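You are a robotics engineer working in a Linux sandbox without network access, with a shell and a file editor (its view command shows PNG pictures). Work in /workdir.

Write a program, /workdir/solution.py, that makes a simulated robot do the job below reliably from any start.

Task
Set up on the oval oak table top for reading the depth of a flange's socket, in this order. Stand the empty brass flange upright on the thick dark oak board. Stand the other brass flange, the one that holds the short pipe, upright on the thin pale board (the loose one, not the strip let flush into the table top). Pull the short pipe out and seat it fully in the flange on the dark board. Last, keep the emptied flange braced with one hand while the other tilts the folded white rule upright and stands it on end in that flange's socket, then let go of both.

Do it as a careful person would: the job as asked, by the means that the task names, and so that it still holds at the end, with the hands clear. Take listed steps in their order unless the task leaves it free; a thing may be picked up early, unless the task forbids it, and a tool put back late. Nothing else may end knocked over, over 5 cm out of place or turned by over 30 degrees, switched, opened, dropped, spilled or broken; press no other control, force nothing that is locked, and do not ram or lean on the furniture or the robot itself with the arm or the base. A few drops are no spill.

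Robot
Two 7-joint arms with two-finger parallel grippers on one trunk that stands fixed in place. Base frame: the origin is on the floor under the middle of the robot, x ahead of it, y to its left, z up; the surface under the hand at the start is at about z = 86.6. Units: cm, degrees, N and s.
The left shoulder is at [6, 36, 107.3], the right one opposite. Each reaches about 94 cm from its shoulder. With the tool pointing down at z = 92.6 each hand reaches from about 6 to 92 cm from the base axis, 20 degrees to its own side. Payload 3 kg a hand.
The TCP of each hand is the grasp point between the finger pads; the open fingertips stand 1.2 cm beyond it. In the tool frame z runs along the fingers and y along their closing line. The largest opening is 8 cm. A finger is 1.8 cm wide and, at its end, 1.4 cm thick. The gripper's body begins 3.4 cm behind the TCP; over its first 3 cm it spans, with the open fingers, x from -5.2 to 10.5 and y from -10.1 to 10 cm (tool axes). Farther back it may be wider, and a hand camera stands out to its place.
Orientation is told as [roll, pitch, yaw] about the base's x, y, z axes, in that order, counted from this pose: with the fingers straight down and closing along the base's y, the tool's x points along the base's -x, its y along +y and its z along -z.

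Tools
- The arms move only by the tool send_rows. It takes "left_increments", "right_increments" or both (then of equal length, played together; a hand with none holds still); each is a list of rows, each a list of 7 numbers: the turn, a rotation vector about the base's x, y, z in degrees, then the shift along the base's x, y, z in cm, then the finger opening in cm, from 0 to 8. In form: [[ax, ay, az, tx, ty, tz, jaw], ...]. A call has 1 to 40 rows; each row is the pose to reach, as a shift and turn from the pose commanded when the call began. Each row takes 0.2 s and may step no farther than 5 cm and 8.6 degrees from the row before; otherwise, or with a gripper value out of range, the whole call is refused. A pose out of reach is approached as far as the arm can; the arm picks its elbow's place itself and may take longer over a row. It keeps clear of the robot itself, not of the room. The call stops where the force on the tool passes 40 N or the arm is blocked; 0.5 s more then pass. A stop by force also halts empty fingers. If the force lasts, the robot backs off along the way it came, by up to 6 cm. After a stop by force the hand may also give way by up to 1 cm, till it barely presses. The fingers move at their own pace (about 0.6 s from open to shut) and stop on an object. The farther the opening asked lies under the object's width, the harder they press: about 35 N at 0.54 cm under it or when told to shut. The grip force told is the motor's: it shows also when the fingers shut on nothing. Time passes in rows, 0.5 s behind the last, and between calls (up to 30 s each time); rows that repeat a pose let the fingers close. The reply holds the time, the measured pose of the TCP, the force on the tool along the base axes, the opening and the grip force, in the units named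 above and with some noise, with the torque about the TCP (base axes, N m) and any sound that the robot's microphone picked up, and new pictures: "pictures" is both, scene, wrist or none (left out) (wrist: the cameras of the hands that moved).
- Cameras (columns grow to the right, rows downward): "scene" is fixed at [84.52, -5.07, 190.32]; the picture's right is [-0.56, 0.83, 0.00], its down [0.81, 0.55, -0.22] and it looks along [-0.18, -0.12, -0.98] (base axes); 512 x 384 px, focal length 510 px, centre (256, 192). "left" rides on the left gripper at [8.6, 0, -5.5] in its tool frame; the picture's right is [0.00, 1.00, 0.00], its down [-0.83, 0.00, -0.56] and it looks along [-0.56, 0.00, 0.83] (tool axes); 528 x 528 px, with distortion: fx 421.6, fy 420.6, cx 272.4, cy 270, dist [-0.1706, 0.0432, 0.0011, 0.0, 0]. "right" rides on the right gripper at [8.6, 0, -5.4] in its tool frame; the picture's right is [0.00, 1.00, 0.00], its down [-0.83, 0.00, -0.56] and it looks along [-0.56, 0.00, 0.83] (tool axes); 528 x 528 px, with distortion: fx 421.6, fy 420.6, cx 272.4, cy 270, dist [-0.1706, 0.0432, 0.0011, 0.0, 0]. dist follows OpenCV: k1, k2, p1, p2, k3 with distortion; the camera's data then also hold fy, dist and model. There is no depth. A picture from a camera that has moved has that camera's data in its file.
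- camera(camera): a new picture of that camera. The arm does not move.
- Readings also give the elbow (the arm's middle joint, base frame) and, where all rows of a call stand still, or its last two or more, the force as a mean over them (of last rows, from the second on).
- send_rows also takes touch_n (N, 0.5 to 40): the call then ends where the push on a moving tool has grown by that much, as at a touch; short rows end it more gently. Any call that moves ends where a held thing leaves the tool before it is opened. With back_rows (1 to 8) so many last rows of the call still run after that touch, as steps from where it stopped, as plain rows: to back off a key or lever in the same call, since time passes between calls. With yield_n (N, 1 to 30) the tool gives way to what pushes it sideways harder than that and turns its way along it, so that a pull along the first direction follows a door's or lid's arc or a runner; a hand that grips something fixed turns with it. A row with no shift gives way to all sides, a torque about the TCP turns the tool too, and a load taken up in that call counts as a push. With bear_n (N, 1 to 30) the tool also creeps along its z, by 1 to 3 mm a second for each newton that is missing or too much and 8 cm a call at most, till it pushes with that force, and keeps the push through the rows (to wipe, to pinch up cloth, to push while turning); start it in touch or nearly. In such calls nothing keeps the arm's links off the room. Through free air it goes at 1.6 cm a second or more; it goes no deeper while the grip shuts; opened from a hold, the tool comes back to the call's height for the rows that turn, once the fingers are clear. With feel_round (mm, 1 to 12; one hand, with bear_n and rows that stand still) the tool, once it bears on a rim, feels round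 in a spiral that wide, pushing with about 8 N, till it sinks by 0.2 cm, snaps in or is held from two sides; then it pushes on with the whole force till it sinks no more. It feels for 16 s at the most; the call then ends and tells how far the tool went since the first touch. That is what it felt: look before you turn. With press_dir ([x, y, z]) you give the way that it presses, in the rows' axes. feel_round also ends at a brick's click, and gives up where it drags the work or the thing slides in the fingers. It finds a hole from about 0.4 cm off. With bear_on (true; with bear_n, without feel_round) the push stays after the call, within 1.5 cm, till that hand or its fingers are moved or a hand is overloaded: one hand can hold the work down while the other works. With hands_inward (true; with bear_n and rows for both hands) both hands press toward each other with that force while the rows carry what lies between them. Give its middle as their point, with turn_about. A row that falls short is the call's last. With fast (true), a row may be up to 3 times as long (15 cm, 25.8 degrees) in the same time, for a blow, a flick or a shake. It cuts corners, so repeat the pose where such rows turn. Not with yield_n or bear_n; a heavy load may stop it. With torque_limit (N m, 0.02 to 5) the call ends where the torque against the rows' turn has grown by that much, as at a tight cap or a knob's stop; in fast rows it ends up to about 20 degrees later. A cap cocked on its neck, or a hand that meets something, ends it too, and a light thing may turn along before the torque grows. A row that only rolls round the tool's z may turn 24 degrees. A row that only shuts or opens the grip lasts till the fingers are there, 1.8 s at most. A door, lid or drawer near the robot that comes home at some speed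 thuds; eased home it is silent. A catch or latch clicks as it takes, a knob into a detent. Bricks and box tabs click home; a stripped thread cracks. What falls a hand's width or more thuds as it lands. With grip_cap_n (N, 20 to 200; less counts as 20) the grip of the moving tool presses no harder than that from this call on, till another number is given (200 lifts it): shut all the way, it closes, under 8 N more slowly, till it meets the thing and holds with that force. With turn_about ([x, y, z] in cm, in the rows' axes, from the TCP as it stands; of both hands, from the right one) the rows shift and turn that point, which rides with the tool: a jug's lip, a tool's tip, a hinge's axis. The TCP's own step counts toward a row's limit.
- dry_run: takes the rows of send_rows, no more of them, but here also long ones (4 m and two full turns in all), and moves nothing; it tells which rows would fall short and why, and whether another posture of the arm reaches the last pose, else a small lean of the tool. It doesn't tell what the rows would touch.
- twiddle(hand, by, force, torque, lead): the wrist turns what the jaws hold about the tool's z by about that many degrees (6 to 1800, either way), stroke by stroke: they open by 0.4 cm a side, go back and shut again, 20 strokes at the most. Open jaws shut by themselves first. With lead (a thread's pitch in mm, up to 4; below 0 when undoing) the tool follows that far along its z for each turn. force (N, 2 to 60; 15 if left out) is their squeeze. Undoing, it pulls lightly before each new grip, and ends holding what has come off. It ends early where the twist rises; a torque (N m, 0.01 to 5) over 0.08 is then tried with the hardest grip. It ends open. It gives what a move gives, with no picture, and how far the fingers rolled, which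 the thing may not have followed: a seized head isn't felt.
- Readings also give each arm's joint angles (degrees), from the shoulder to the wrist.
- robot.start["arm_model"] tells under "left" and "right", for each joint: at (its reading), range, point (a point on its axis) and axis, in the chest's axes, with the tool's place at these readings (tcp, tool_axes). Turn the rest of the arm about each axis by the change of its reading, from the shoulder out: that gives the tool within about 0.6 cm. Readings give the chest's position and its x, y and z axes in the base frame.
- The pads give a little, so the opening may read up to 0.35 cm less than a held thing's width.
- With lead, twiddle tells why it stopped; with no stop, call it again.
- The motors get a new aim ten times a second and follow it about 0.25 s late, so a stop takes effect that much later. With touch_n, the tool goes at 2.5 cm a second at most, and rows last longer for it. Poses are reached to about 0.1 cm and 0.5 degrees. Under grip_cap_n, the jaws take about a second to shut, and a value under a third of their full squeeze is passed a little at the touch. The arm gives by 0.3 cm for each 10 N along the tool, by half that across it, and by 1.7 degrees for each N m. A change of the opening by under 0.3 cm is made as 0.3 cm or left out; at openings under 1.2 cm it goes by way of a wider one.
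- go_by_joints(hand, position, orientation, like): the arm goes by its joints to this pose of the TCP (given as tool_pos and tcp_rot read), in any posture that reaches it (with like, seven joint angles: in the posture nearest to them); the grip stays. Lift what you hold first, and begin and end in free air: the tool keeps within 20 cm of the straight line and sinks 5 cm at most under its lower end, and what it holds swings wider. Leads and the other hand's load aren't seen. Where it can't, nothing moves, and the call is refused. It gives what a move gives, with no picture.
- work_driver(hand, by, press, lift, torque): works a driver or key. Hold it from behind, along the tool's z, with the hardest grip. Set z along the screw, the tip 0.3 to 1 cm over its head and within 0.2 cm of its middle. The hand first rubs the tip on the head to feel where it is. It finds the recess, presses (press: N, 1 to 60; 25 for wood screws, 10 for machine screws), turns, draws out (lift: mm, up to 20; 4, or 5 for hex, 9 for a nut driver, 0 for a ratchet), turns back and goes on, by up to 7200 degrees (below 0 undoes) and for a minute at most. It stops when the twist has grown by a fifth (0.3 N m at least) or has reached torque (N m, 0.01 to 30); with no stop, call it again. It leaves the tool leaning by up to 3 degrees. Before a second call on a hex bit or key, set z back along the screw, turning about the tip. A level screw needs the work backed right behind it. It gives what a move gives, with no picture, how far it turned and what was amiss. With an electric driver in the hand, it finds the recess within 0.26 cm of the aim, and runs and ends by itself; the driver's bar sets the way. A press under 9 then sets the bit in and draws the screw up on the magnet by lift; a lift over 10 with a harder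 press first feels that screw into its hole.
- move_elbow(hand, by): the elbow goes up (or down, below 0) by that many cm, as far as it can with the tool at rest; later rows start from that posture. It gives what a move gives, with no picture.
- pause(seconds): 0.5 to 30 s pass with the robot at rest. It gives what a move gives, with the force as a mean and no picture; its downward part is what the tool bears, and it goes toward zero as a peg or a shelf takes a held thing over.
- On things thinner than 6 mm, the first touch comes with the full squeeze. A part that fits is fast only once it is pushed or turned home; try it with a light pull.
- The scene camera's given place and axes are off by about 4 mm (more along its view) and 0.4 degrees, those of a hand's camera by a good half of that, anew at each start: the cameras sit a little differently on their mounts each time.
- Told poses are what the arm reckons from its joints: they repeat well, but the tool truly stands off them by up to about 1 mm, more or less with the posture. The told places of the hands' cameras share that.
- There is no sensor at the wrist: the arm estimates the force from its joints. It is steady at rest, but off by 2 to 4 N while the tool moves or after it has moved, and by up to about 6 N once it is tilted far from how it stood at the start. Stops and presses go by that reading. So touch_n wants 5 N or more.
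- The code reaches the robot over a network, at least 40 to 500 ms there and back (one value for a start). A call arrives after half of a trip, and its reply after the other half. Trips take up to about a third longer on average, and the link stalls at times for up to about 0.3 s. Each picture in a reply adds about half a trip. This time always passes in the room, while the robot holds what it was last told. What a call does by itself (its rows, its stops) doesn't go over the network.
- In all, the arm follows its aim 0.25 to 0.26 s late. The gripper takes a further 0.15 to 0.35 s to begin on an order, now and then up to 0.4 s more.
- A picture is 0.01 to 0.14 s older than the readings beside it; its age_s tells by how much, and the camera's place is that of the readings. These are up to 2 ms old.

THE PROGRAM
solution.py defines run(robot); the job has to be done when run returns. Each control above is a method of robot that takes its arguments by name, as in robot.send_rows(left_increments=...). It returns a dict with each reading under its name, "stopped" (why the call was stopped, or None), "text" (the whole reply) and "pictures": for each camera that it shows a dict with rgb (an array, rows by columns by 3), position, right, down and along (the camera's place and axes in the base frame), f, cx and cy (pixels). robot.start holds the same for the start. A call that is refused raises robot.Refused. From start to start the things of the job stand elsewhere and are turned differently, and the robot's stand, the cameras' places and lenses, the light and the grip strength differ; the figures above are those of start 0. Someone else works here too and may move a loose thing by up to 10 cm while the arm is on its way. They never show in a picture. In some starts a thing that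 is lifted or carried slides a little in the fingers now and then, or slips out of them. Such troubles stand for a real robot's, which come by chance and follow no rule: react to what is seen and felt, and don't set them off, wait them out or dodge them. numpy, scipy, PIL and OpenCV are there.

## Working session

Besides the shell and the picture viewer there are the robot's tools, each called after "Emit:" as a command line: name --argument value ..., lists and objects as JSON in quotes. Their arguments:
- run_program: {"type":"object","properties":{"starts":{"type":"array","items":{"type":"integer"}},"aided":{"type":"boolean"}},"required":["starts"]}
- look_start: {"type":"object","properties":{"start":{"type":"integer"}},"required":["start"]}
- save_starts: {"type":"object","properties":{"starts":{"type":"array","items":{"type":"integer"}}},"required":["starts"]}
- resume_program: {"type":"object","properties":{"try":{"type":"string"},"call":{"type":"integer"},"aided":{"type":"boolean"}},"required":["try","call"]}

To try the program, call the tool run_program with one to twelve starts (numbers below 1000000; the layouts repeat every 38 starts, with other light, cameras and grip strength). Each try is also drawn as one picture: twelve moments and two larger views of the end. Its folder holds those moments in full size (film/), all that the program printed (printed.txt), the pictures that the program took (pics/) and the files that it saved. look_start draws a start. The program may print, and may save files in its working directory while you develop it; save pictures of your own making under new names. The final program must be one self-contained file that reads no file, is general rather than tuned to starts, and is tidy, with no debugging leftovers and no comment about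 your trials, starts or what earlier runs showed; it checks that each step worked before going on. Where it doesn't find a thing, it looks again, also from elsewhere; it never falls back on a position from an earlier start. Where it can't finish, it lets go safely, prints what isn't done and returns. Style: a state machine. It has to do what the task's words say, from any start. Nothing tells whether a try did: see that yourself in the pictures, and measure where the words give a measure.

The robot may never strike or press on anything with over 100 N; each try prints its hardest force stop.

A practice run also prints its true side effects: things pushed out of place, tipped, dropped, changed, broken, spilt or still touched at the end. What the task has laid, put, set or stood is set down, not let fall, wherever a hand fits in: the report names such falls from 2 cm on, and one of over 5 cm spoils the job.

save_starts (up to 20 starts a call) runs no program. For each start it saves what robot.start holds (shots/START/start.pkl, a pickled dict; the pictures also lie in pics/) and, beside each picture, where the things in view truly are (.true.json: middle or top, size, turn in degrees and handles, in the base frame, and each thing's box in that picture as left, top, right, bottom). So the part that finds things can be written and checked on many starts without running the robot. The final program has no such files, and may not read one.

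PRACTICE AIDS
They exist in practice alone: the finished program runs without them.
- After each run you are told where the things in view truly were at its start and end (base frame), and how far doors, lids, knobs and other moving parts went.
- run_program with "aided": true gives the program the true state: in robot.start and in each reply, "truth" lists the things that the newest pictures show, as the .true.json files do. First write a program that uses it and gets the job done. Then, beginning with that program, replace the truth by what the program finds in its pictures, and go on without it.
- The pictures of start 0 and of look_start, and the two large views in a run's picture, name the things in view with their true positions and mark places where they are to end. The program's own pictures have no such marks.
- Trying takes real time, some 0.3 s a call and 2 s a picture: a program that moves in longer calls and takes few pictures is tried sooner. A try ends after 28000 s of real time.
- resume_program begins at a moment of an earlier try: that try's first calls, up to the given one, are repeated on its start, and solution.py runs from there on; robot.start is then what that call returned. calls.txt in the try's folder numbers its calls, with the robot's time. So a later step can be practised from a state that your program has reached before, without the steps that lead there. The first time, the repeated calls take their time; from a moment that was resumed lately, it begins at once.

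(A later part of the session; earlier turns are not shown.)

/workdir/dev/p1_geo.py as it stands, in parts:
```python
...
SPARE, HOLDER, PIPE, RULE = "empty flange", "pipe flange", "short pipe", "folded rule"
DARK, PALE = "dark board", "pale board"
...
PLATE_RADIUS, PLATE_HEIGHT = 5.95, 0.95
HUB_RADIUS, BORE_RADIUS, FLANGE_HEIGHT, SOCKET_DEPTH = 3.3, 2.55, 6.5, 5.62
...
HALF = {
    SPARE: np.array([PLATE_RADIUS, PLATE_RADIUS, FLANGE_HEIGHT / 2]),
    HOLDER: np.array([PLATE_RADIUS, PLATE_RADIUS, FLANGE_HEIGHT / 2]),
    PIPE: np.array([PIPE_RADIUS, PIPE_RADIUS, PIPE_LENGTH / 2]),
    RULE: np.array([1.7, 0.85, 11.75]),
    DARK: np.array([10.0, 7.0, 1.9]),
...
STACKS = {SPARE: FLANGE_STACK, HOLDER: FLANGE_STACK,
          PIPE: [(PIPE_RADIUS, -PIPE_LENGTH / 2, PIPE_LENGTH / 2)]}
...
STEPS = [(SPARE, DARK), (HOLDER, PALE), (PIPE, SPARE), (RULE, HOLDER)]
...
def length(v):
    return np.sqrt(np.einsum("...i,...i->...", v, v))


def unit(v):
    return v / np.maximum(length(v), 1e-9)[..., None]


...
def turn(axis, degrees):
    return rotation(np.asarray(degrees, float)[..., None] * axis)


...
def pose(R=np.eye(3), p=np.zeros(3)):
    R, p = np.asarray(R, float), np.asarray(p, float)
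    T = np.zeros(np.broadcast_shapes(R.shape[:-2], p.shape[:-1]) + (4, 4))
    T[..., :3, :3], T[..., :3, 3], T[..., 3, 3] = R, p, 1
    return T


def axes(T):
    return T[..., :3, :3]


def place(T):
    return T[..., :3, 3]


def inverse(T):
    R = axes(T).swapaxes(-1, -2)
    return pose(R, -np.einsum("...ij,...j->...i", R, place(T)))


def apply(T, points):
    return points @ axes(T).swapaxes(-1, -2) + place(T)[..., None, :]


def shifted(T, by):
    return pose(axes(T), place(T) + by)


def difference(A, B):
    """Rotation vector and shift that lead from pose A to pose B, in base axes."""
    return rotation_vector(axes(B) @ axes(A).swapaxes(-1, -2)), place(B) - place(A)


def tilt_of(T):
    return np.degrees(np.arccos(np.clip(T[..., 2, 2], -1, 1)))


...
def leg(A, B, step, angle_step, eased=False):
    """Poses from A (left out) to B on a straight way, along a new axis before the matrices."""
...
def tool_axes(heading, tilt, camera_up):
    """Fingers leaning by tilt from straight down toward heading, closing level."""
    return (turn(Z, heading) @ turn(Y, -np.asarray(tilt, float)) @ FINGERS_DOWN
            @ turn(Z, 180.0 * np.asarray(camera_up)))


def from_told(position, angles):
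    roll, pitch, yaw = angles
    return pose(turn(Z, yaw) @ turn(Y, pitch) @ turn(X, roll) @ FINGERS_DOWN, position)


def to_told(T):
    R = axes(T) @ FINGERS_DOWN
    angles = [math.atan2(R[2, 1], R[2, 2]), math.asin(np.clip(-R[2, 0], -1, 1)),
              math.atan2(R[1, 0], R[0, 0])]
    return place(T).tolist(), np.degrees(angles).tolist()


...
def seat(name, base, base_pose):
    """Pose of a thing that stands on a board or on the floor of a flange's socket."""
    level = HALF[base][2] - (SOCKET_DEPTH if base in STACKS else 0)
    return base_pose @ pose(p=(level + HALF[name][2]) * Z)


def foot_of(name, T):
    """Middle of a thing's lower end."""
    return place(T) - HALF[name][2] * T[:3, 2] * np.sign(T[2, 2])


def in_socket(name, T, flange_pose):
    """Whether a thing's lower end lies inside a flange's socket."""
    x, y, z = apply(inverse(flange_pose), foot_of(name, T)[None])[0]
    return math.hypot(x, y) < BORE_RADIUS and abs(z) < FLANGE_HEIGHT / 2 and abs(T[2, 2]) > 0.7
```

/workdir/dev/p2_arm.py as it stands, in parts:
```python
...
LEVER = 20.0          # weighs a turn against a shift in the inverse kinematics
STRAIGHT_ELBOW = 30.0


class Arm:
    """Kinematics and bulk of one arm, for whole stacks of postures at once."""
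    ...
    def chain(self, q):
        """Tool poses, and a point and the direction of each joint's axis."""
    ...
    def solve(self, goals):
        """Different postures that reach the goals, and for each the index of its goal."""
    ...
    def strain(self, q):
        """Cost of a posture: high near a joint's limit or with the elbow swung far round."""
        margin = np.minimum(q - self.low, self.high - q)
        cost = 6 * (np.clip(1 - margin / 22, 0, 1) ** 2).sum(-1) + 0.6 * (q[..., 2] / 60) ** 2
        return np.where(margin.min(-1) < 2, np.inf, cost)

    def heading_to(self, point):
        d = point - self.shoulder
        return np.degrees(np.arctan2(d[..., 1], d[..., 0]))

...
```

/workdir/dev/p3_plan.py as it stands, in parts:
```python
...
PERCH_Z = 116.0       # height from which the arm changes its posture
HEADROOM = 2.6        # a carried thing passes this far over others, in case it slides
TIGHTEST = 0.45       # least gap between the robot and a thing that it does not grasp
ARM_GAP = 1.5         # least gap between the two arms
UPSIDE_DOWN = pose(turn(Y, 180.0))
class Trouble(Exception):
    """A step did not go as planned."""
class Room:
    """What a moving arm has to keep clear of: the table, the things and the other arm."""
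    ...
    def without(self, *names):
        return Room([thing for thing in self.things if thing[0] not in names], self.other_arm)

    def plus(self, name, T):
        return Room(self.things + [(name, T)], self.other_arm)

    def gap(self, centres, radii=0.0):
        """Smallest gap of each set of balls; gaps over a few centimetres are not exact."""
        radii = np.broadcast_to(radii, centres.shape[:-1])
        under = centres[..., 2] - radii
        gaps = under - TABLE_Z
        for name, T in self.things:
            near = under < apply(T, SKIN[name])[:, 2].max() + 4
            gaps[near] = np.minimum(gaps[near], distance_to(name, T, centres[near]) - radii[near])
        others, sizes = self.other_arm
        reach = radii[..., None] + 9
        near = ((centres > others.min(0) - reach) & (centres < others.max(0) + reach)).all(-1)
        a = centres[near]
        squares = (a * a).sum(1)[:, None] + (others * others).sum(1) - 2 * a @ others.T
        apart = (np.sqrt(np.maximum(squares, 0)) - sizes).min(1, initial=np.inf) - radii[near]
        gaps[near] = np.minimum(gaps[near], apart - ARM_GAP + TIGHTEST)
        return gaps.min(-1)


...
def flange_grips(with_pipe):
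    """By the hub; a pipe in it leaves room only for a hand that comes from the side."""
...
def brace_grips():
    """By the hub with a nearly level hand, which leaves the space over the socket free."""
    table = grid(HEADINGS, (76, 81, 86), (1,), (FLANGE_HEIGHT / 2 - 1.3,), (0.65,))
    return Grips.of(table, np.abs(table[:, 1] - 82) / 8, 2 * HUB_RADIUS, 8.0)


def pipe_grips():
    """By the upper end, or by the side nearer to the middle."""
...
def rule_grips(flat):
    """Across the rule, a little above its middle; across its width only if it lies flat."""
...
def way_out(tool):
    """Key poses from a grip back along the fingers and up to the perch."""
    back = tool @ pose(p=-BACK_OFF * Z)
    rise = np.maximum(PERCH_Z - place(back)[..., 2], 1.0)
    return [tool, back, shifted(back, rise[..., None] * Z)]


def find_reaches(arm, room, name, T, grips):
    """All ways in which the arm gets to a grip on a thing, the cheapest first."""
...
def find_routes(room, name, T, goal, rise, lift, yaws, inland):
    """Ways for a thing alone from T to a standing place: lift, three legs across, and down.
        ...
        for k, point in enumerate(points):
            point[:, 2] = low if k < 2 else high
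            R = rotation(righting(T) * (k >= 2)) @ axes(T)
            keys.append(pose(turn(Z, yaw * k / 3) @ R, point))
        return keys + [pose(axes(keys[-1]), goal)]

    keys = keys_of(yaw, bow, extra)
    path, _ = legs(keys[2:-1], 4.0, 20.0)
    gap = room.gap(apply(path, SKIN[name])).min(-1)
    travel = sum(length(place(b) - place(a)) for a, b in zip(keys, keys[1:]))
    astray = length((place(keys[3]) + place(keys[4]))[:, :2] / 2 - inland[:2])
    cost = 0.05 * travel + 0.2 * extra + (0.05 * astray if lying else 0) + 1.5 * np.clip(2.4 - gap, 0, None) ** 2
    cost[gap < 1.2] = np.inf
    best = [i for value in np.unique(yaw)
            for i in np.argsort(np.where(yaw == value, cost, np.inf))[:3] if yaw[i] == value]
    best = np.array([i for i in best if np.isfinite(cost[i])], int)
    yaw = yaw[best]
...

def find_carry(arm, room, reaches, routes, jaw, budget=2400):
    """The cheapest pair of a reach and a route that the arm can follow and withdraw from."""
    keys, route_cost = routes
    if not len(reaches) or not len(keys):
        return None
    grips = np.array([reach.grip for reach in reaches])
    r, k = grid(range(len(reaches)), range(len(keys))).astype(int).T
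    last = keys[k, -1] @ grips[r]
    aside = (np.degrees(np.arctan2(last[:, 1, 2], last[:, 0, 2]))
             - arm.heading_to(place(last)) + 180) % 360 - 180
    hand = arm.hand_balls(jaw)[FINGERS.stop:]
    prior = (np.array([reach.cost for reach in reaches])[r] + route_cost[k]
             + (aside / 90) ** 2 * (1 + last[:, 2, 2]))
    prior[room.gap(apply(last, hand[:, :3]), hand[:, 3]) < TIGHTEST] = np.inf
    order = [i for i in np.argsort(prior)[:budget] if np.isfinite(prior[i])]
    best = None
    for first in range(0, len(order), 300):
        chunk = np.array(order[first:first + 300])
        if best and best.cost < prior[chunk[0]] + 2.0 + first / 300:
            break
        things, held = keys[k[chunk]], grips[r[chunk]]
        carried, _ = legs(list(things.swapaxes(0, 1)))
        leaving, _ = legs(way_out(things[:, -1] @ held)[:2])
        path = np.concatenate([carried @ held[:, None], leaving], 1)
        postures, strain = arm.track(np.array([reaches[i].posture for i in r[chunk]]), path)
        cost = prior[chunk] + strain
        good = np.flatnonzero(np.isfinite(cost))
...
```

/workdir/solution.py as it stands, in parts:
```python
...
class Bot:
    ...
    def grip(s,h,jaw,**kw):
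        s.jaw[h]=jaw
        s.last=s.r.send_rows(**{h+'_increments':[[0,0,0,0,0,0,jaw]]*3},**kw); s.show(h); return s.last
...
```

```bash
cd /workdir && python3 - <<'E'
s=open('dev/p3_plan.py').read()
s=s.replace('''    def gap(self, centres, radii=0.0):
''','''    def gap(self, centres, radii=0.0, arm_gap=ARM_GAP):
''').replace("apart - ARM_GAP + TIGHTEST","apart - arm_gap + TIGHTEST")
s=s.replace("gap = room.gap(apply(path, SKIN[name])).min(-1)","gap = room.gap(apply(path, SKIN[name]), arm_gap=0.0).min(-1)")
s=s.replace("def find_carry(arm, room, reaches, routes, jaw, budget=2400):","def find_carry(arm, room, reaches, routes, jaw):")
s=s.replace('''             + (aside / 90) ** 2 * (1 + last[:, 2, 2]))
''','''             + (aside / 90) ** 2 * (1 + last[:, 2, 2]) + arm.stretch(keys[k, -2] @ grips[r]))
''')
s=s.replace("order = [i for i in np.argsort(prior)[:budget] if np.isfinite(prior[i])]","order = [i for i in np.argsort(prior)[:9000] if np.isfinite(prior[i])]")
s=s.replace("if best and best.cost < prior[chunk[0]] + 2.0 + first / 300:","if best and best.cost < prior[chunk[0]] + 1.0 + first / 600:")
open('dev/p3_plan.py','w').write(s)
s=open('dev/p2_arm.py').read()
s=s.replace('''    def heading_to(self''','''    def stretch(self, tool):
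        """A quick cost for tool poses near the end of the arm's reach; infinite beyond it."""
        d = self.shoulder - place(tool) + WRIST_BACK * tool[..., :3, 2]
        along = np.einsum("...i,...i->...", d, tool[..., :3, 2])
        across = np.sqrt(np.maximum(length(d) ** 2 - along ** 2, 0)) - WRIST_ASIDE
        spare = ARM_LENGTH - np.hypot(along, across)
        return np.where(spare < 0.05, np.inf, 3 * np.clip(1 - spare / 2.5, 0, 1) ** 2)

    def heading_to(self''')
s=s.replace('''STRAIGHT_ELBOW = 30.0
''','''STRAIGHT_ELBOW = 30.0
ARM_LENGTH, WRIST_BACK, WRIST_ASIDE = 71.9, 20.7, 8.8
''')
open('dev/p2_arm.py','w').write(s)
E
python3 dev/t3.py 0 5 25 33 11 10 32 28
```

```text
start 0
   empty flange 551 33 az0 tilt0 up0 -> az0 tilt0 up0 h0.8 [14.1 31.8  0.1 92.3 -0.1 55.9 -0.8] cost 0.0 1.3 [ 75.4 -24.3 100. ] 0.8s
   pipe flange 140 33 az45 tilt64 up1 -> az45 tilt64 up1 h1.4 [ 18.6  48.3   6.8  75.4 103.7  17.7  60.9] cost 0.5 2.0 [76.3 -5.2 97.4] 0.4s
   short pipe 1052 33 az30 tilt15 up0 -> az30 tilt15 up0 h3.3 [ 25.5   7.9   1.  121.6   1.3  35.5  -4.5] cost 0.6 3.2 [ 67.4 -17.2 109.2] 1.2s
  brace 45 az-105 tilt76 up1 [14.4 36.5 12.3 97.9 80.6 68.7 48.5] 2.8
   folded rule 196 57 az148 tilt24 up1 -> az88 tilt66 up0 h1.0 [  8.   20.1  -4.9 112.   16.3  68.8  26.3] cost 0.4 6.1 [ 67.4 -21.6  94.7] 4.4s
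   folded rule 200 57 az-32 tilt24 up1 -> az88 tilt66 up0 h1.0 [  5.5   5.5   3.2 140.3 -46.4  21.9 -97.7] cost 0.4 6.0 [ 59.4 -29.6  94.7] 7.3s
start 5
   empty flange 489 33 az0 tilt15 up0 -> az0 tilt15 up0 h0.9 [20.7 33.2 -4.6 94.5 -3.  38.1 19.3] cost 0.5 2.0 [ 79.5 -21.5 100. ] 0.7s
   pipe flange 118 33 az0 tilt64 up1 -> az0 tilt64 up1 h1.9 [ 23.7  57.7  -0.4  60.7 -90.5  20.8 -78.3] cost 0.7 2.3 [79.8 -1.6 97.4] 0.3s
   short pipe 918 33 az0 tilt15 up0 -> az0 tilt15 up0 h3.3 [ 37.2  16.4  -8.4 109.2  -7.4  41.7  34.4] cost 0.6 3.4 [ 71.4 -14.4 109.2] 1.1s
  brace 43 az-105 tilt76 up1 [10.5 39.5 11.9 93.  76.7 72.3 50.5] 2.8
   folded rule 160 57 az152 tilt24 up0 -> az2 tilt66 up1 h5.0 [  33.7   33.2  -25.    94.1   28.7   77.4 -153.7] cost 3.4 7.7 [ 61.4 -19.7  94.7] 4.9s
   folded rule 21 57 az-28 tilt24 up0 -> az2 tilt66 up1 h7.0 [ 21.9   7.3   7.  135.7 -43.8  30.8  93.7] cost 7.8 14.0 [ 69.4 -19.7  94.7] 9.2s
start 25
   empty flange 478 33 az0 tilt66 up1 -> az-15 tilt66 up1 h1.4 [  21.9   29.8   -6.   103.4 -140.4   22.1  -27.7] cost 5.2 7.8 [ 82.8 -19.1 100. ] 1.0s
   pipe flange 124 33 az45 tilt64 up1 -> az45 tilt64 up1 h1.9 [23.5 57.8  2.7 60.5 90.5 16.9 78.3] cost 0.6 2.2 [79.8 -1.6 97.4] 0.6s
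   short pipe 934 33 az45 tilt52 up0 -> az15 tilt52 up0 h3.8 [  35.3   13.1   -3.4  117.9  102.3   10.9 -110. ] cost 2.1 5.2 [ 74.7 -11.9 109.2] 1.6s
  brace 51 az-105 tilt76 up1 [10.6 39.4 11.9 93.1 76.7 72.3 50.4] 2.8
   folded rule 188 57 az-34 tilt24 up1 -> az86 tilt66 up0 h1.0 [  4.8  19.9  10.8 119.1 -43.2  32.2 -96.2] cost 0.4 5.9 [ 66.6 -24.2  94.7] 3.8s
   folded rule 158 57 az146 tilt14 up0 -> az-4 tilt76 up1 h1.0 [  18.8   30.7  -10.6   95.5   16.4   65.5 -145.1] cost 1.7 6.0 [ 66.6 -24.2  94.7] 6.8s
start 33
   empty flange 570 33 az0 tilt0 up0 -> az0 tilt0 up0 h0.8 [  12.6   31.9    1.9   92.3   -1.2   55.9 -150.1] cost 0.0 1.6 [ 73.6 -26.7 100. ] 0.8s
   pipe flange 78 33 az-15 tilt64 up1 -> az-15 tilt64 up1 h1.9 [ 25.5  48.5   1.4  75.2 -91.7  37.1 -67.8] cost 0.7 3.1 [76.3 -5.2 99.9] 0.4s
   short pipe 1046 33 az0 tilt0 up0 -> az0 tilt0 up0 h3.2 [ 22.8  14.1   4.1 108.4  -1.2  57.5 -17.5] cost 0.0 2.8 [ 65.6 -19.6 109.2] 1.2s
  brace 35 az-90 tilt76 up1 [ 27.7  29.7  -0.4 107.6 100.9  61.4  43.3] 3.2
   folded rule NONE 0 57
   folded rule NONE 0 57
start 11
   empty flange 508 33 az0 tilt0 up0 -> az0 tilt0 up0 h0.8 [10.3 37.   0.7 83.6 -0.5 59.4 -3.9] cost 0.0 1.7 [ 77.  -30.7 100. ] 0.8s
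   pipe flange 146 33 az45 tilt64 up1 -> az45 tilt64 up1 h1.4 [17.8 52.1  2.6 69.9 96.8 22.  68.8] cost 0.5 2.0 [79.8 -8.7 97.4] 0.5s
   short pipe 1029 33 az0 tilt0 up0 -> az0 tilt0 up0 h3.2 [ 17.3  17.    5.5 104.2  -1.9  58.8 -21.4] cost 0.0 2.8 [ 69.  -23.6 109.2] 1.6s
  brace 46 az-105 tilt76 up1 [27.1 43.4 -1.8 85.4 86.5 73.7 53.1] 2.8
   folded rule 193 57 az-19 tilt24 up1 -> az71 tilt66 up0 h1.0 [   1.9    8.     4.5  138.8  -43.8   15.4 -114.1] cost 0.4 5.7 [ 62.  -30.7  94.7] 4.0s
   folded rule 261 57 az161 tilt24 up1 -> az71 tilt66 up0 h1.0 [ 14.3  25.4 -10.7 103.8  14.2  74.2  16. ] cost 0.4 5.7 [ 62.  -30.7  94.7] 8.7s
start 10
   empty flange 568 33 az0 tilt30 up0 -> az0 tilt30 up0 h1.0 [ 22.1  28.  -11.9 110.6  -4.1  12.6  16.8] cost 1.0 4.7 [ 82.5 -26.1 100. ] 1.1s
   pipe flange 147 33 az45 tilt64 up1 -> az45 tilt64 up1 h1.4 [17.8 52.   2.6 69.9 96.9 22.  68.8] cost 0.5 2.0 [79.8 -8.7 97.4] 0.6s
   short pipe 1037 33 az0 tilt40 up0 -> az0 tilt40 up0 h3.8 [ 13.9   7.8   6.1 126.4 -61.4  15.2  75.5] cost 1.6 4.9 [ 74.5 -19.  109.2] 1.5s
  brace 46 az-105 tilt76 up1 [27.1 43.5 -1.8 85.4 86.5 73.7 53.1] 2.8
   folded rule 173 57 az-4 tilt24 up1 -> az86 tilt66 up0 h1.0 [ -26.1   16.2   21.6  131.7  -28.3   10.4 -155.6] cost 0.6 6.4 [ 66.  -29.1  94.7] 4.6s
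   folded rule 147 57 az176 tilt14 up1 -> az86 tilt76 up0 h1.0 [-1.4 29.2 -0.4 97.3  0.8 67.4  1.9] cost 0.8 6.5 [ 66.  -29.1  94.7] 8.1s
start 32
   empty flange 539 33 az0 tilt30 up0 -> az0 tilt30 up0 h1.0 [ 27.2  30.5 -11.9 105.8 -11.3  15.9  28.5] cost 1.0 2.9 [ 82.1 -19.7 100. ] 1.0s
   pipe flange 125 33 az45 tilt64 up1 -> az45 tilt64 up1 h1.4 [23.3 58.4  3.2 60.2 91.  16.7 77.4] cost 0.5 2.0 [79.8 -1.6 97.4] 0.5s
   short pipe 955 33 az0 tilt40 up0 -> az0 tilt40 up0 h3.8 [ 20.   12.4   7.9 119.5 -60.   21.7  79. ] cost 1.6 4.5 [ 74.1 -12.6 109.2] 1.3s
  brace 51 az-105 tilt76 up1 [10.6 39.4 11.9 93.1 76.8 72.2 50.5] 2.8
   folded rule 239 57 az150 tilt24 up0 -> az0 tilt66 up1 h3.0 [ -17.7   32.    27.9   97.6    0.5   72.6 -141.3] cost 1.9 5.8 [ 63.  -17.6  94.7] 3.8s
   folded rule 217 57 az-30 tilt24 up1 -> az120 tilt66 up0 h1.0 [  6.2  11.6   7.  131.7 -44.5  25.3 -98.3] cost 0.4 6.0 [ 63.  -25.6  94.7] 7.3s
start 28
   empty flange 570 33 az0 tilt30 up0 -> az0 tilt30 up0 h1.0 [  3.5  26.9  -3.8 112.    7.3  11.2  -6.2] cost 1.0 2.9 [ 82.6 -33.  100. ] 0.8s
   pipe flange 115 33 az45 tilt64 up1 -> az45 tilt64 up1 h1.4 [23.3 58.4  3.2 60.1 90.9 16.7 77.4] cost 0.5 2.0 [79.8 -1.6 97.4] 0.4s
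   short pipe 933 33 az0 tilt40 up0 -> az0 tilt40 up0 h3.8 [ 20.   12.4   7.8 119.5 -60.1  21.7  79.1] cost 1.6 4.4 [ 74.  -11.7 109.2] 1.4s
  brace 52 az-105 tilt76 up1 [10.6 39.4 11.9 93.1 76.7 72.3 50.4] 2.8
   folded rule 208 57 az-12 tilt24 up1 -> az108 tilt66 up0 h3.0 [  13.8    8.3    4.6  137.7  -44.7   17.9 -108.9] cost 1.0 6.9 [ 61.7 -21.6  94.7] 5.6s
   folded rule 142 57 az168 tilt14 up0 -> az-12 tilt76 up1 h7.0 [  -9.4   34.2   27.6   94.5   -9.4   67.5 -147.8] cost 4.4 8.2 [ 61.7 -21.6  94.7] 9.3s
```

```bash
cd /workdir && cat > dev/p5_body.py <<'E'


# ---------------------------------------------------------------- moving the arms

SIDES = ("left", "right")


class Body:
    """The robot's latest readings, and its moves in terms of poses."""

    def __init__(self, robot):
        self.robot = robot
        self.reading = robot.start
        self.arms = {side: Arm(side, robot.start) for side in SIDES}
        self.jaw = {side: 8.0 for side in SIDES}

    def tool(self, side):
        return from_told(self.reading[f"{side}_tool_pos"], self.reading[f"{side}_tcp_rot"])

    def posture(self, side):
        return np.array(self.reading[f"{side}_joint angles"], float)

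    def width(self, side):
        return self.reading[f"{side}_width"]

    def force(self, side):
        return np.array(self.reading.get(f"{side}_mean force", self.reading[f"{side}_wrist_force"]))

    def balls(self, side):
        return self.arms[side].balls(self.posture(side), self.width(side))

    def holds(self, side, width=None):
        """Whether the fingers press on something, of this width if one is given."""
        fits = self.width(side) > 0.6 if width is None else abs(self.width(side) - width) < 0.45
        return fits and self.reading[f"{side}_grasp_force"] > 8

    def call(self, control, **arguments):
        """Use a control of the robot; returns why it stopped early, if it did."""
        try:
            self.reading = getattr(self.robot, control)(**arguments)
        except self.robot.Refused as refusal:
            raise Trouble(f"{control} was refused: {refusal}") from refusal
        return self.reading["stopped"]

    def follow(self, side, keys, step=3.0, angle_step=7.0, **options):
        """Move the tool straight through key poses; returns why it stopped early, if it did."""
        keys = [self.tool(side)] + list(keys)
        path = np.concatenate([leg(a, b, step, angle_step, eased=True) for a, b in zip(keys, keys[1:])])
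        while len(path):
            spin, shift = difference(self.tool(side), path[:40])
            count = min([len(spin), *np.flatnonzero(length(spin) > 150)])
            rows = np.c_[spin, shift, np.full(len(spin), self.jaw[side])][:count]
            stopped = self.call("send_rows", **{f"{side}_increments": rows.tolist()}, **options)
            if stopped:
                return stopped
            path = path[count:]
        return None

    def go(self, side, keys, **options):
        """Like follow, for moves that have to arrive."""
        stopped = self.follow(side, keys, **options)
        if stopped:
            raise Trouble(f"the {side} hand {stopped}")
        spin, shift = difference(self.tool(side), keys[-1])
        if length(shift) > 0.8 or length(spin) > 3:
            raise Trouble(f"the {side} hand fell short by {length(shift):.1f} cm")

    def stand_still(self, side, rows, **options):
        row = [0.0] * 6 + [self.jaw[side]]
        return self.call("send_rows", **{f"{side}_increments": [row] * rows}, **options)

    def set_jaw(self, side, jaw):
        self.jaw[side] = jaw
        self.stand_still(side, 2)

    def swing(self, side, goal):
        """Go to a posture by the joints, in pieces that stay close to the straight joint path."""
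        start = self.posture(side)
        span = np.abs(goal - start) / [35, 35, 50, 45, 80, 60, 130]
        pieces = math.ceil(span.max() - 0.02)
        for k in range(1, pieces + 1):
            q = start + (goal - start) * k / pieces
            position, orientation = to_told(self.arms[side].chain(q)[0])
            stopped = self.call("go_by_joints", hand=side, position=position,
                                orientation=orientation, like=q.tolist())
            if stopped:
                raise Trouble(f"the {side} arm {stopped}")
E
cat > dev/p6_job.py <<'E'


# ---------------------------------------------------------------- the job

WORK, BRACE = "right", "left"
TRIES_PER_STEP = 6

# Where each hand waits and overlooks the table: place, heading and tilt of its fingers.
LOOKOUTS = {"right": ((56, -31, 128), 12, -12), "left": ((52, 22, 126), -48, -4)}


class Job:
    """The state machine. Each state is a method that returns the name of the next state."""

    def __init__(self, robot):
        self.body = Body(robot)
        self.eyes = Eyes(self.body)
        self.world = {}       # name -> pose
        self.tries = dict.fromkeys((name for name, _ in STEPS), 0)
        self.name = self.base = self.grips = self.plan = self.grip = self.brace_plan = None
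        self.braced = False
        self.inland = None    # a place well inside the table's edge
        self.lookouts = {side: self.lookout_posture(side) for side in SIDES}

    def run(self):
        state = "survey"
        while state != "end":
            try:
                print("STATE", state, self.name, self.body.reading["time"])
                state = getattr(self, state)()
            except Trouble as trouble:
                print(f"{state}: {trouble}")
                state = "end" if state == "recover" else "recover"

    # ---- helpers

    def lookout_posture(self, side):
        position, heading, tilt = LOOKOUTS[side]
        arm = self.body.arms[side]
        q, _ = arm.solve(pose(tool_axes(heading, tilt, 0), position)[None])
        return q[np.argmin(arm.strain(q))]

    def room(self, side):
        other = SIDES[1 - SIDES.index(side)]
        return Room(self.world.items(), self.body.balls(other))

    def load(self):
        """The thing of this step together with what rides in it."""
        riding = self.name == HOLDER and in_socket(PIPE, self.world[PIPE], self.world[HOLDER])
        return [self.name] + [PIPE] * int(riding)

    def travel(self, side, goal):
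        """Change the posture in free air, by way of the lookout if the direct way is not clear."""
        arm, room, start = self.body.arms[side], self.room(side), self.body.posture(side)
        for way in ([goal], [self.lookouts[side], goal]):
            q = np.concatenate([np.linspace(a, b, 25) for a, b in zip([start] + way, way)])
            gaps = room.gap(*arm.balls(q, 8.0))
            if gaps.min() >= min(3.0, gaps[0] - 0.3, gaps[-1] - 0.3):
                for posture in way:
                    self.body.swing(side, posture)
                return
        raise Trouble(f"no clear way for the {side} arm")

    def is_done(self, name, base):
        T = self.world[name]
        if name in (PIPE, RULE) and T[2, 2] < 0:
            T = T @ UPSIDE_DOWN
        off = apply(inverse(seat(name, base, self.world[base])), foot_of(name, T)[None])[0]
        off = np.abs(off + HALF[name][2] * Z)
        if base in STACKS:
            return math.hypot(off[0], off[1]) < 1.4 and off[2] < 0.6 and tilt_of(T) < 5
        slack = np.maximum(HALF[base][:2] - PLATE_RADIUS, 0) / 2 + 0.9
        return bool((off[:2] < slack).all()) and off[2] < 0.6 and tilt_of(T) < 4

    def routes(self, room, T):
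        goal = place(seat(self.name, self.base, self.world[self.base]))
        rise = HEADROOM + SOCKET_DEPTH * (self.base in STACKS)
        lift = HEADROOM * Z
        for flange in (SPARE, HOLDER):
            if self.name in (PIPE, RULE) and in_socket(self.name, T, self.world[flange]):
                lift = (SOCKET_DEPTH + HEADROOM) * T[:3, 2] * np.sign(T[2, 2])
        yaws = np.arange(-270, 271, 30.0) if tilt_of(T) > 45 else np.arange(-75, 76, 15.0)
        return find_routes(room, self.name, T, goal, rise, lift, yaws, self.inland)

    def plan_step(self, room):
        """The best way to take the step's thing and bring it to its place, or None."""
        T, arm, best = self.world[self.name], self.body.arms[WORK], None
        ends = [T]
        if self.name in (PIPE, RULE):
            ends = [end for end in (T, T @ UPSIDE_DOWN) if end[2, 2] > -0.5]
        rest = room.without(*self.load())
        for end in ends:
            reaches = find_reaches(arm, rest.plus(self.name, T), self.name, end, self.grips)
            if reaches:
                plan = find_carry(arm, rest, reaches, self.routes(rest, end), self.grips.width)
                if plan and (best is None or plan.cost + 3 < best.cost):
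                    best = plan
        return best

    def plan_brace(self):
        """Ways for the other hand to hold the flange, from different sides, the best first."""
        flange = self.world[HOLDER]
        room = Room(self.world.items(), self.body.arms[WORK].balls(self.lookouts[WORK], 8.0))
        reaches = find_reaches(self.body.arms[BRACE], room, HOLDER, flange, brace_grips())
        heading = lambda reach: unit((reach.thing @ reach.grip)[:3, 2] * [1, 1, 0])
        chosen = []
        for reach in sorted(reaches, key=lambda reach: reach.cost + 2 * heading(reach)[1]):
            if all(heading(reach) @ heading(other) < 0.9 for other in chosen):
                chosen.append(reach)
        return chosen[:3]

    def come_near(self, side, reach, jaw):
        """Bring the open hand to where it sees the thing along its fingers."""
        self.travel(side, reach.perch)
        self.body.jaw[side] = jaw
        self.body.go(side, [way_out(reach.thing @ reach.grip)[1]])

    def take_hold(self, side, tool, width):
        self.body.go(side, [way_out(tool)[1], tool], step=0.6, touch_n=12)
        self.body.set_jaw(side, 0.0)
        if not self.body.holds(side, width):
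            raise Trouble(f"the {side} fingers closed to {self.body.width(side):.1f} cm")

    def let_go(self, side, jaw):
        self.body.set_jaw(side, jaw)
        self.body.go(side, [way_out(self.body.tool(side))[1]], step=1.5)

    def rise(self, side):
        tool = self.body.tool(side)
        self.body.go(side, [shifted(tool, max(PERCH_Z - place(tool)[2], 0.5) * Z)])

    def move_held(self, keys, **options):
        self.body.go(WORK, [key @ self.grip for key in keys], **options)
        if not self.body.holds(WORK, self.grips.width):
            raise Trouble(f"the {self.name} is no longer in the fingers")

    def held_pose(self):
        return self.body.tool(WORK) @ inverse(self.grip)

    # ---- states

    def survey(self):
        for side in SIDES:
            self.travel(side, self.lookouts[side])
        self.eyes.update(self.world)
        if self.inland is None:
            self.inland = (place(self.world[SPARE]) + place(self.world[HOLDER])) / 2
        return "choose"

    def choose(self):
        open_steps = [step for step in STEPS if not self.is_done(*step)]
        if not open_steps:
            return "finish"
        self.name, self.base = open_steps[0]
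        self.tries[self.name] += 1
        if self.tries[self.name] > TRIES_PER_STEP:
            return "finish"
        T = self.world[self.name]
        if self.name == RULE:
            self.grips = rule_grips(flat=abs(T[2, 1]) > 0.7)
            return "prepare_brace"
        self.grips = pipe_grips() if self.name == PIPE else flange_grips(len(self.load()) > 1)
        self.plan = self.plan_step(self.room(WORK))
        if self.plan is None:
            raise Trouble(f"no way found to move the {self.name}")
        return "approach"

    def prepare_brace(self):
        """Brace before the rule is picked up, unless the bracing hand would be in the way."""
        braces = self.plan_brace()
        for self.brace_plan in braces:
            other = self.body.arms[BRACE].balls(self.brace_plan.posture, 2 * HUB_RADIUS)
            self.plan = self.plan_step(Room(self.world.items(), other))
            if self.plan:
                self.travel(WORK, self.lookouts[WORK])
                return "brace"
        raise Trouble("no way found to stand the rule in the socket")

    def brace(self):
        reach = self.brace_plan
        self.come_near(BRACE, reach, 8.0)
        self.eyes.update(self.world)
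        flange = pose(axes(reach.thing), place(self.world[HOLDER]))
        self.take_hold(BRACE, flange @ reach.grip, 2 * HUB_RADIUS)
        self.braced = True
        return "approach"

    def approach(self):
        reach = self.plan.reach
        self.come_near(WORK, reach, self.grips.jaw)
        before = dict(self.world)
        self.eyes.update(self.world)
        if any(length(place(self.world[name]) - place(before[name])) > 1.0 for name in before):
            raise Trouble("something has been moved")
        reach.thing = self.world[self.name] @ inverse(before[self.name]) @ reach.thing
        return "grasp"

    def grasp(self):
        reach = self.plan.reach
        self.take_hold(WORK, reach.thing @ reach.grip, self.grips.width)
        self.grip = inverse(reach.thing) @ self.body.tool(WORK)
        self.grip[:3, 3] -= self.grip[:3, 1] * (self.grip[:3, 1] @ place(self.grip))
        return "carry"

    def carry(self):
        keys = self.plan.keys
        self.eyes.update({}, held=self.name)
        self.move_held([shifted(self.held_pose(), place(keys[1]) - place(keys[0]))], step=1.0)
        self.move_held(keys[2:-1], step=2.0, angle_step=5.0)
        self.eyes.update({}, held=self.name)
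        return "set_down"

    def set_down(self):
        goal = pose(axes(self.plan.keys[-1]), place(seat(self.name, self.base, self.world[self.base])))
        self.move_held([shifted(goal, (place(self.plan.keys[-2]) - place(self.plan.keys[-1])))])
        stopped = self.body.follow(WORK, [shifted(goal, -0.8 * Z) @ self.grip], step=0.4, touch_n=7)
        print("   set down", stopped and stopped[:70], place(self.held_pose()) - place(goal))
        self.body.call("pause", seconds=0.5)
        self.eyes.update({}, held=self.name)
        if not self.body.holds(WORK, self.grips.width):
            raise Trouble(f"the {self.name} is no longer in the fingers")
        return "release"

    def release(self):
        self.let_go(WORK, self.grips.jaw)
        self.eyes.update(self.world)
        self.rise(WORK)
        if self.braced:
            self.travel(WORK, self.lookouts[WORK])
            self.let_go(BRACE, 8.0)
            self.braced = False
            self.rise(BRACE)
            return "survey"
        return "choose"

    def recover(self):
        for side in (WORK, BRACE):
            if self.body.holds(side):
                if side == WORK:
                    self.body.follow(side, [shifted(self.body.tool(side), -14 * Z)], step=0.5, touch_n=7)
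                self.let_go(side, 8.0)
            self.rise(side)
            self.body.set_jaw(side, 8.0)
        self.braced = False
        return "survey"

    def finish(self):
        for name, base in STEPS:
            if not self.is_done(name, base):
                print(f"Not done: the {name} does not stand at the {base}.")
        return "end"


def run(robot):
    Job(robot).run()
E
cat > dev/aided_eyes.py <<'E'


import pickle
NAMES={SPARE:'spare flange',HOLDER:'pipe flange',PIPE:'short pipe',DARK:'dark oak sample',PALE:'thin test board',RULE:'folding rule'}
class Eyes:
    def __init__(s,body):
        s.body=body; s.log=[]; s.prev={}
        old=body.call
        def call(control,**a):
            st=old(control,**a); r=body.reading; h=a.get('hand') or ('left' if 'left_increments' in a else 'right')
            print('  t%.1f'%r['time'],control,h,len(a.get(h+'_increments',[])),r[h+'_tool_pos'],'F',r[h+'_wrist_force'],'w',r[h+'_width'],r[h+'_grasp_force'],
                  'q',np.round(r[h+'_joint angles']).astype(int).tolist(),('dq %.1f'%np.abs(np.array(a['like'])-r[h+'_joint angles']).max()) if 'like' in a else '',st[:90] if st else '',r.get('sound',''))
            return st
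        body.call=call
    def update(s,world,held=None):
        pics={};T={}
        for c in ('scene','left','right'):
            r=s.body.robot.camera(camera=c); pics[c]=r['pictures'][c]; T.update({t['name']:t for t in r['truth']})
        s.log.append(dict(pics=pics,truth=T,held=held,reading={k:v for k,v in s.body.reading.items() if k not in('pictures','truth')}))
        pickle.dump((s.body.robot.start['arm_model'],s.body.robot.start['chest position'],s.log),open('log.pkl','wb'))
        for n,tn in NAMES.items():
            if tn not in T: continue
            t=T[tn]; c=np.array(t['centre'],float)
            if n in s.prev and (length(c-s.prev[n][0])>0.15 or t['tilt']!=s.prev[n][1]): print('     truth',n,t['centre'],t['yaw'],t['tilt'],t['foot_top_z'])
            s.prev[n]=(c,t['tilt'])
            if n==RULE:
                if t['foot_top_z'][1]-t['foot_top_z'][0]>20: R=turn(Y,abs(90.-t['tilt']))
                else: R=turn(Z,float(t['yaw']))@turn(Y,90.)@turn(Z,90.*(t['tilt']>45))
            elif n in STACKS:
                R=np.eye(3); c[2]=t['foot_top_z'][0]+HALF[n][2]
                if 5<t['tilt']<175 and not held: print('GIVE UP tilted',n,t); raise SystemExit
            else: R=turn(Z,t['yaw']+90.*(n==DARK))
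            world[n]=pose(R,c)
_run=Job.run if 'Job' in globals() else None
E
cat > dev/tail_aided.py <<'E'


def run(robot):
    try: Job(robot).run()
    except SystemExit: pass
E
cat dev/p1_geo.py dev/p2_arm.py dev/p3_plan.py dev/aided_eyes.py dev/p5_body.py dev/p6_job.py dev/tail_aided.py > solution.py; python3 -c "import solution"
```

```text
(no output)
```

Emit:
run_program --starts '[2]' --aided true

```text
start 2: the program ran to its end; ended at 239 s after 156 calls; force stops 0; side effects: none; picture: runs/006_start2/film.png
truly, at the start (base frame, cm): spare flange middle [72.8, -19.1, 93.6], turned -135.0 degrees; dark oak sample middle [84.3, -33.4, 92.3], turned -19.0 degrees; pipe flange middle [84.0, -3.5, 93.6], turned -105.0 degrees; thin test board middle [60.8, -8.5, 91.0], turned -45.0 degrees; short pipe middle [84.0, -3.5, 97.1], turned -125.0 degrees; spare flange socket top [72.8, -19.1, 91.2], turned -147.0 degrees; folding rule middle [57.2, -20.9, 92.1], turned 131.0 degrees; flange socket top [84.0, -3.5, 91.3], turned -135.0 degrees; wireless charger middle [71.7, 8.4, 88.5], turned -143.0 degrees; foam mounting pad middle [71.6, 8.5, 87.2], turned -143.0 degrees
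truly, at the end (base frame, cm): spare flange middle [84.3, -33.4, 97.4], turned -136.0 degrees; dark oak sample middle [84.3, -33.4, 92.3], turned -19.0 degrees; pipe flange middle [60.9, -8.4, 94.8], turned -105.0 degrees; thin test board middle [60.8, -8.5, 91.0], turned -45.0 degrees; short pipe middle [84.3, -33.4, 100.9], turned -125.0 degrees; spare flange socket top [84.3, -33.4, 95.0], turned -148.0 degrees; folding rule middle [60.9, -8.4, 104.2], turned 33.0 degrees; flange socket top [60.9, -8.4, 92.5], turned -135.0 degrees; wireless charger middle [71.7, 8.4, 88.5], turned -143.0 degrees
w 1.68 38.7 q [38, -1, 1, 127, -98, 56, -56]   
     truth folded rule [60.8, -8.4, 112.5] 23.0 90 [100.7, 124.3]
STATE set_down folded rule 202.1
  t204.1 send_rows right 1 [60.29, -8.22, 113.46] F [-0.7, -0.2, -1.7] w 1.68 39.5 q [38, -1, 1, 127, -97, 55, -56]   
  t210.6 send_rows right 30 [60.18, -8.18, 105.24] F [0.0, 0.0, 2.9] w 1.68 38.8 q [38, 6, 2, 129, -104, 58, -45]  stopped in row 29 (right hand): the force on the tool changed by as much as was asked; the 
   set down stopped in row 29 (right hand): the force on the tool changed by as mu [-0.0356369  -0.01524387  0.00526238]
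  t211.8 pause right 0 [60.18, -8.18, 105.23] F [-0.1, 0.1, 3.0] w 1.68 38.7 q [38, 6, 2, 129, -104, 58, -45]   
     truth folded rule [60.9, -8.4, 104.2] 11.0 90 [92.5, 116.0]
STATE release folded rule 211.8
  t214.6 send_rows right 2 [60.18, -8.17, 105.23] F [-0.4, -0.4, 2.5] w 4.06 0.2 q [38, 6, 2, 129, -103, 59, -45]   
  t217.3 send_rows right 10 [50.17, -4.57, 107.83] F [0.9, -2.2, -0.1] w 4.06 0.1 q [44, -3, 8, 137, -92, 67, -48]   
  t219.9 send_rows right 4 [50.15, -4.58, 116.0] F [-1.3, -0.4, -0.9] w 4.06 0.0 q [43, -11, 8, 134, -87, 66, -59]   
release: no clear way for the right arm
STATE recover folded rule 219.9
  t220.9 send_rows right 1 [50.14, -4.59, 116.54] F [0.0, -1.0, -1.2] w 4.06 0.1 q [43, -11, 8, 134, -87, 66, -60]   
  t222.6 send_rows right 2 [50.14, -4.59, 116.53] F [0.0, -1.0, -1.2] w 7.98 0.1 q [43, -11, 8, 134, -87, 66, -60]   
  t223.9 send_rows left 2 [61.19, -7.88, 96.72] F [-1.2, -1.2, 1.6] w 7.98 0.0 q [14, 45, 12, 84, 68, 82, 53]   
  t226.7 send_rows left 10 [66.51, 1.37, 99.41] F [-2.1, -1.9, 0.9] w 7.98 0.1 q [7, 47, 9, 76, 63, 93, 55]   
  t229.0 send_rows left 8 [66.56, 1.4, 115.98] F [-1.1, -0.8, 1.9] w 7.98 0.0 q [5, 37, 12, 71, 65, 98, 70]   
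  t230.1 send_rows left 2 [66.56, 1.4, 115.95] F [-1.0, -0.8, 1.9] w 7.98 0.1 q [5, 37, 12, 71, 65, 98, 70]   
STATE survey folded rule 230.1
  t232.2 go_by_joints left 0 [58.48, 8.99, 119.25] F [-1.5, -0.6, -0.1] w 7.98 0.0 q [8, 13, 9, 87, 32, 95, 19] dq 1.0  
  t234.3 go_by_joints left 0 [51.98, 22.05, 126.06] F [-0.7, 0.6, 0.7] w 7.98 0.1 q [13, -11, 4, 103, -1, 92, -31] dq 0.2  
  t236.3 go_by_joints right 0 [57.05, -23.56, 121.67] F [1.0, -0.4, -1.3] w 7.98 0.0 q [23, -6, 6, 110, -44, 86, -33] dq 1.3  
  t238.2 go_by_joints right 0 [55.98, -31.01, 128.03] F [0.5, 0.7, 0.9] w 7.98 0.0 q [12, 0, -6, 86, -1, 106, -6] dq 11.0  
STATE choose folded rule 238.2
STATE finish folded rule 238.2
```

```bash
cd /workdir/runs/006_start2; grep -n "go_by_joints\|set down\|truth\|: " printed.txt | sed 's/F \[[^]]*\]//' | cut -c1-170 | head -50
```

```text
2:  t2.2 go_by_joints left 0 [51.97, 21.91, 126.02]  w 8.01 0.0 q [12, -11, 5, 103, -1, 92, -31] dq 0.6  
3:  t4.0 go_by_joints right 0 [56.01, -30.99, 127.96]  w 8.01 0.1 q [0, 0, 7, 86, -1, 106, -6] dq 1.3  
6:  t8.8 go_by_joints right 0 [69.97, -19.88, 116.01]  w 8.01 0.0 q [12, 9, 3, 99, 0, 57, -1] dq 2.4  
13:carry: the empty flange is no longer in the fingers
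20:  t30.4 go_by_joints right 0 [55.95, -31.01, 128.03]  w 7.98 0.0 q [6, 0, 0, 86, -1, 106, -6] dq 5.5  
23:  t34.7 go_by_joints right 0 [70.06, -19.85, 115.98]  w 7.98 0.1 q [10, 9, 4, 98, 0, 58, -1] dq 3.5  
31:     truth empty flange [84.3, -33.3, 100.0] -136.0 0 [96.7, 103.2]
34:  t56.6 send_rows right 12 [84.29, -33.47, 98.35]  w 6.51 39.2 q [1, 40, 0, 77, 5, 48, -16]  stopped in row 12 (right hand): the force on the tool changed by as much a
35:   set down stopped in row 12 (right hand): the force on the tool changed by as mu [ 0.02549038 -0.06049038  0.01      ]
37:     truth empty flange [84.3, -33.4, 97.5] -136.0 0 [94.2, 100.7]
44:  t68.7 go_by_joints right 0 [82.21, -23.71, 117.74]  w 8.01 0.0 q [15, 23, -2, 84, -40, 45, -50] dq 0.8  
45:  t70.6 go_by_joints right 0 [73.5, -3.49, 115.99]  w 8.01 0.0 q [30, 16, -5, 100, -84, 22, -84] dq 0.8  
53:     truth pipe flange [60.8, -8.6, 97.5] -105.0 0 [94.2, 100.7]
54:     truth short pipe [60.8, -8.6, 101.0] -125.0 0 [95.1, 106.8]
57:  t94.3 send_rows right 12 [60.19, -8.43, 96.85]  w 6.47 39.0 q [34, 11, -4, 130, -125, 32, -35]  stopped in row 11 (right hand): the force on the tool changed by as m
58:   set down stopped in row 11 (right hand): the force on the tool changed by as mu [-0.02001588  0.07350099  0.01000353]
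60:     truth pipe flange [60.8, -8.4, 94.9] -105.0 0 [91.6, 98.1]
61:     truth short pipe [60.8, -8.4, 98.4] -125.0 0 [92.5, 104.2]
68:  t107.9 go_by_joints right 0 [56.62, -12.03, 116.83]  w 7.98 0.1 q [35, -13, -4, 128, -44, 44, -39] dq 4.3  
69:  t109.9 go_by_joints right 0 [58.38, -9.88, 115.95]  w 7.98 0.0 q [30, -4, -4, 115, 1, 55, -4] dq 4.4  
77:     truth short pipe [84.2, -33.3, 109.1] -124.0 0 [103.2, 114.9]
80:  t138.9 send_rows right 30 [84.29, -33.43, 104.4]  w 4.72 38.9 q [4, 38, -5, 71, 13, 58, -35]  stopped in row 29 (right hand): the force on the tool changed by as muc
81:   set down stopped in row 29 (right hand): the force on the tool changed by as mu [ 0.03950762 -0.00187576  0.04001803]
83:     truth short pipe [84.3, -33.4, 101.0] -125.0 0 [95.1, 106.8]
90:  t161.3 go_by_joints right 0 [55.96, -31.01, 127.96]  w 7.53 0.1 q [4, 0, 2, 86, -1, 106, -6] dq 3.4  
92:  t163.4 go_by_joints left 0 [58.46, 9.11, 119.71]  w 8.01 0.1 q [11, 13, 5, 86, 33, 96, 19] dq 1.6  
93:  t165.5 go_by_joints left 0 [66.56, 1.44, 116.02]  w 8.01 0.1 q [7, 37, 8, 71, 67, 99, 69] dq 0.2  
98:  t180.9 go_by_joints right 0 [59.57, -23.66, 115.97]  w 7.53 0.2 q [29, 2, -20, 102, 13, 84, -125] dq 8.8  
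106:     truth folded rule [60.8, -8.4, 112.5] 23.0 90 [100.7, 124.3]
109:  t210.6 send_rows right 30 [60.18, -8.18, 105.24]  w 1.68 38.8 q [38, 6, 2, 129, -104, 58, -45]  stopped in row 29 (right hand): the force on the tool changed by as 
110:   set down stopped in row 29 (right hand): the force on the tool changed by as mu [-0.0356369  -0.01524387  0.00526238]
112:     truth folded rule [60.9, -8.4, 104.2] 11.0 90 [92.5, 116.0]
117:release: no clear way for the right arm
126:  t232.2 go_by_joints left 0 [58.48, 8.99, 119.25]  w 7.98 0.0 q [8, 13, 9, 87, 32, 95, 19] dq 1.0  
127:  t234.3 go_by_joints left 0 [51.98, 22.05, 126.06]  w 7.98 0.1 q [13, -11, 4, 103, -1, 92, -31] dq 0.2  
128:  t236.3 go_by_joints right 0 [57.05, -23.56, 121.67]  w 7.98 0.0 q [23, -6, 6, 110, -44, 86, -33] dq 1.3  
129:  t238.2 go_by_joints right 0 [55.98, -31.01, 128.03]  w 7.98 0.0 q [12, 0, -6, 86, -1, 106, -6] dq 11.0  
```

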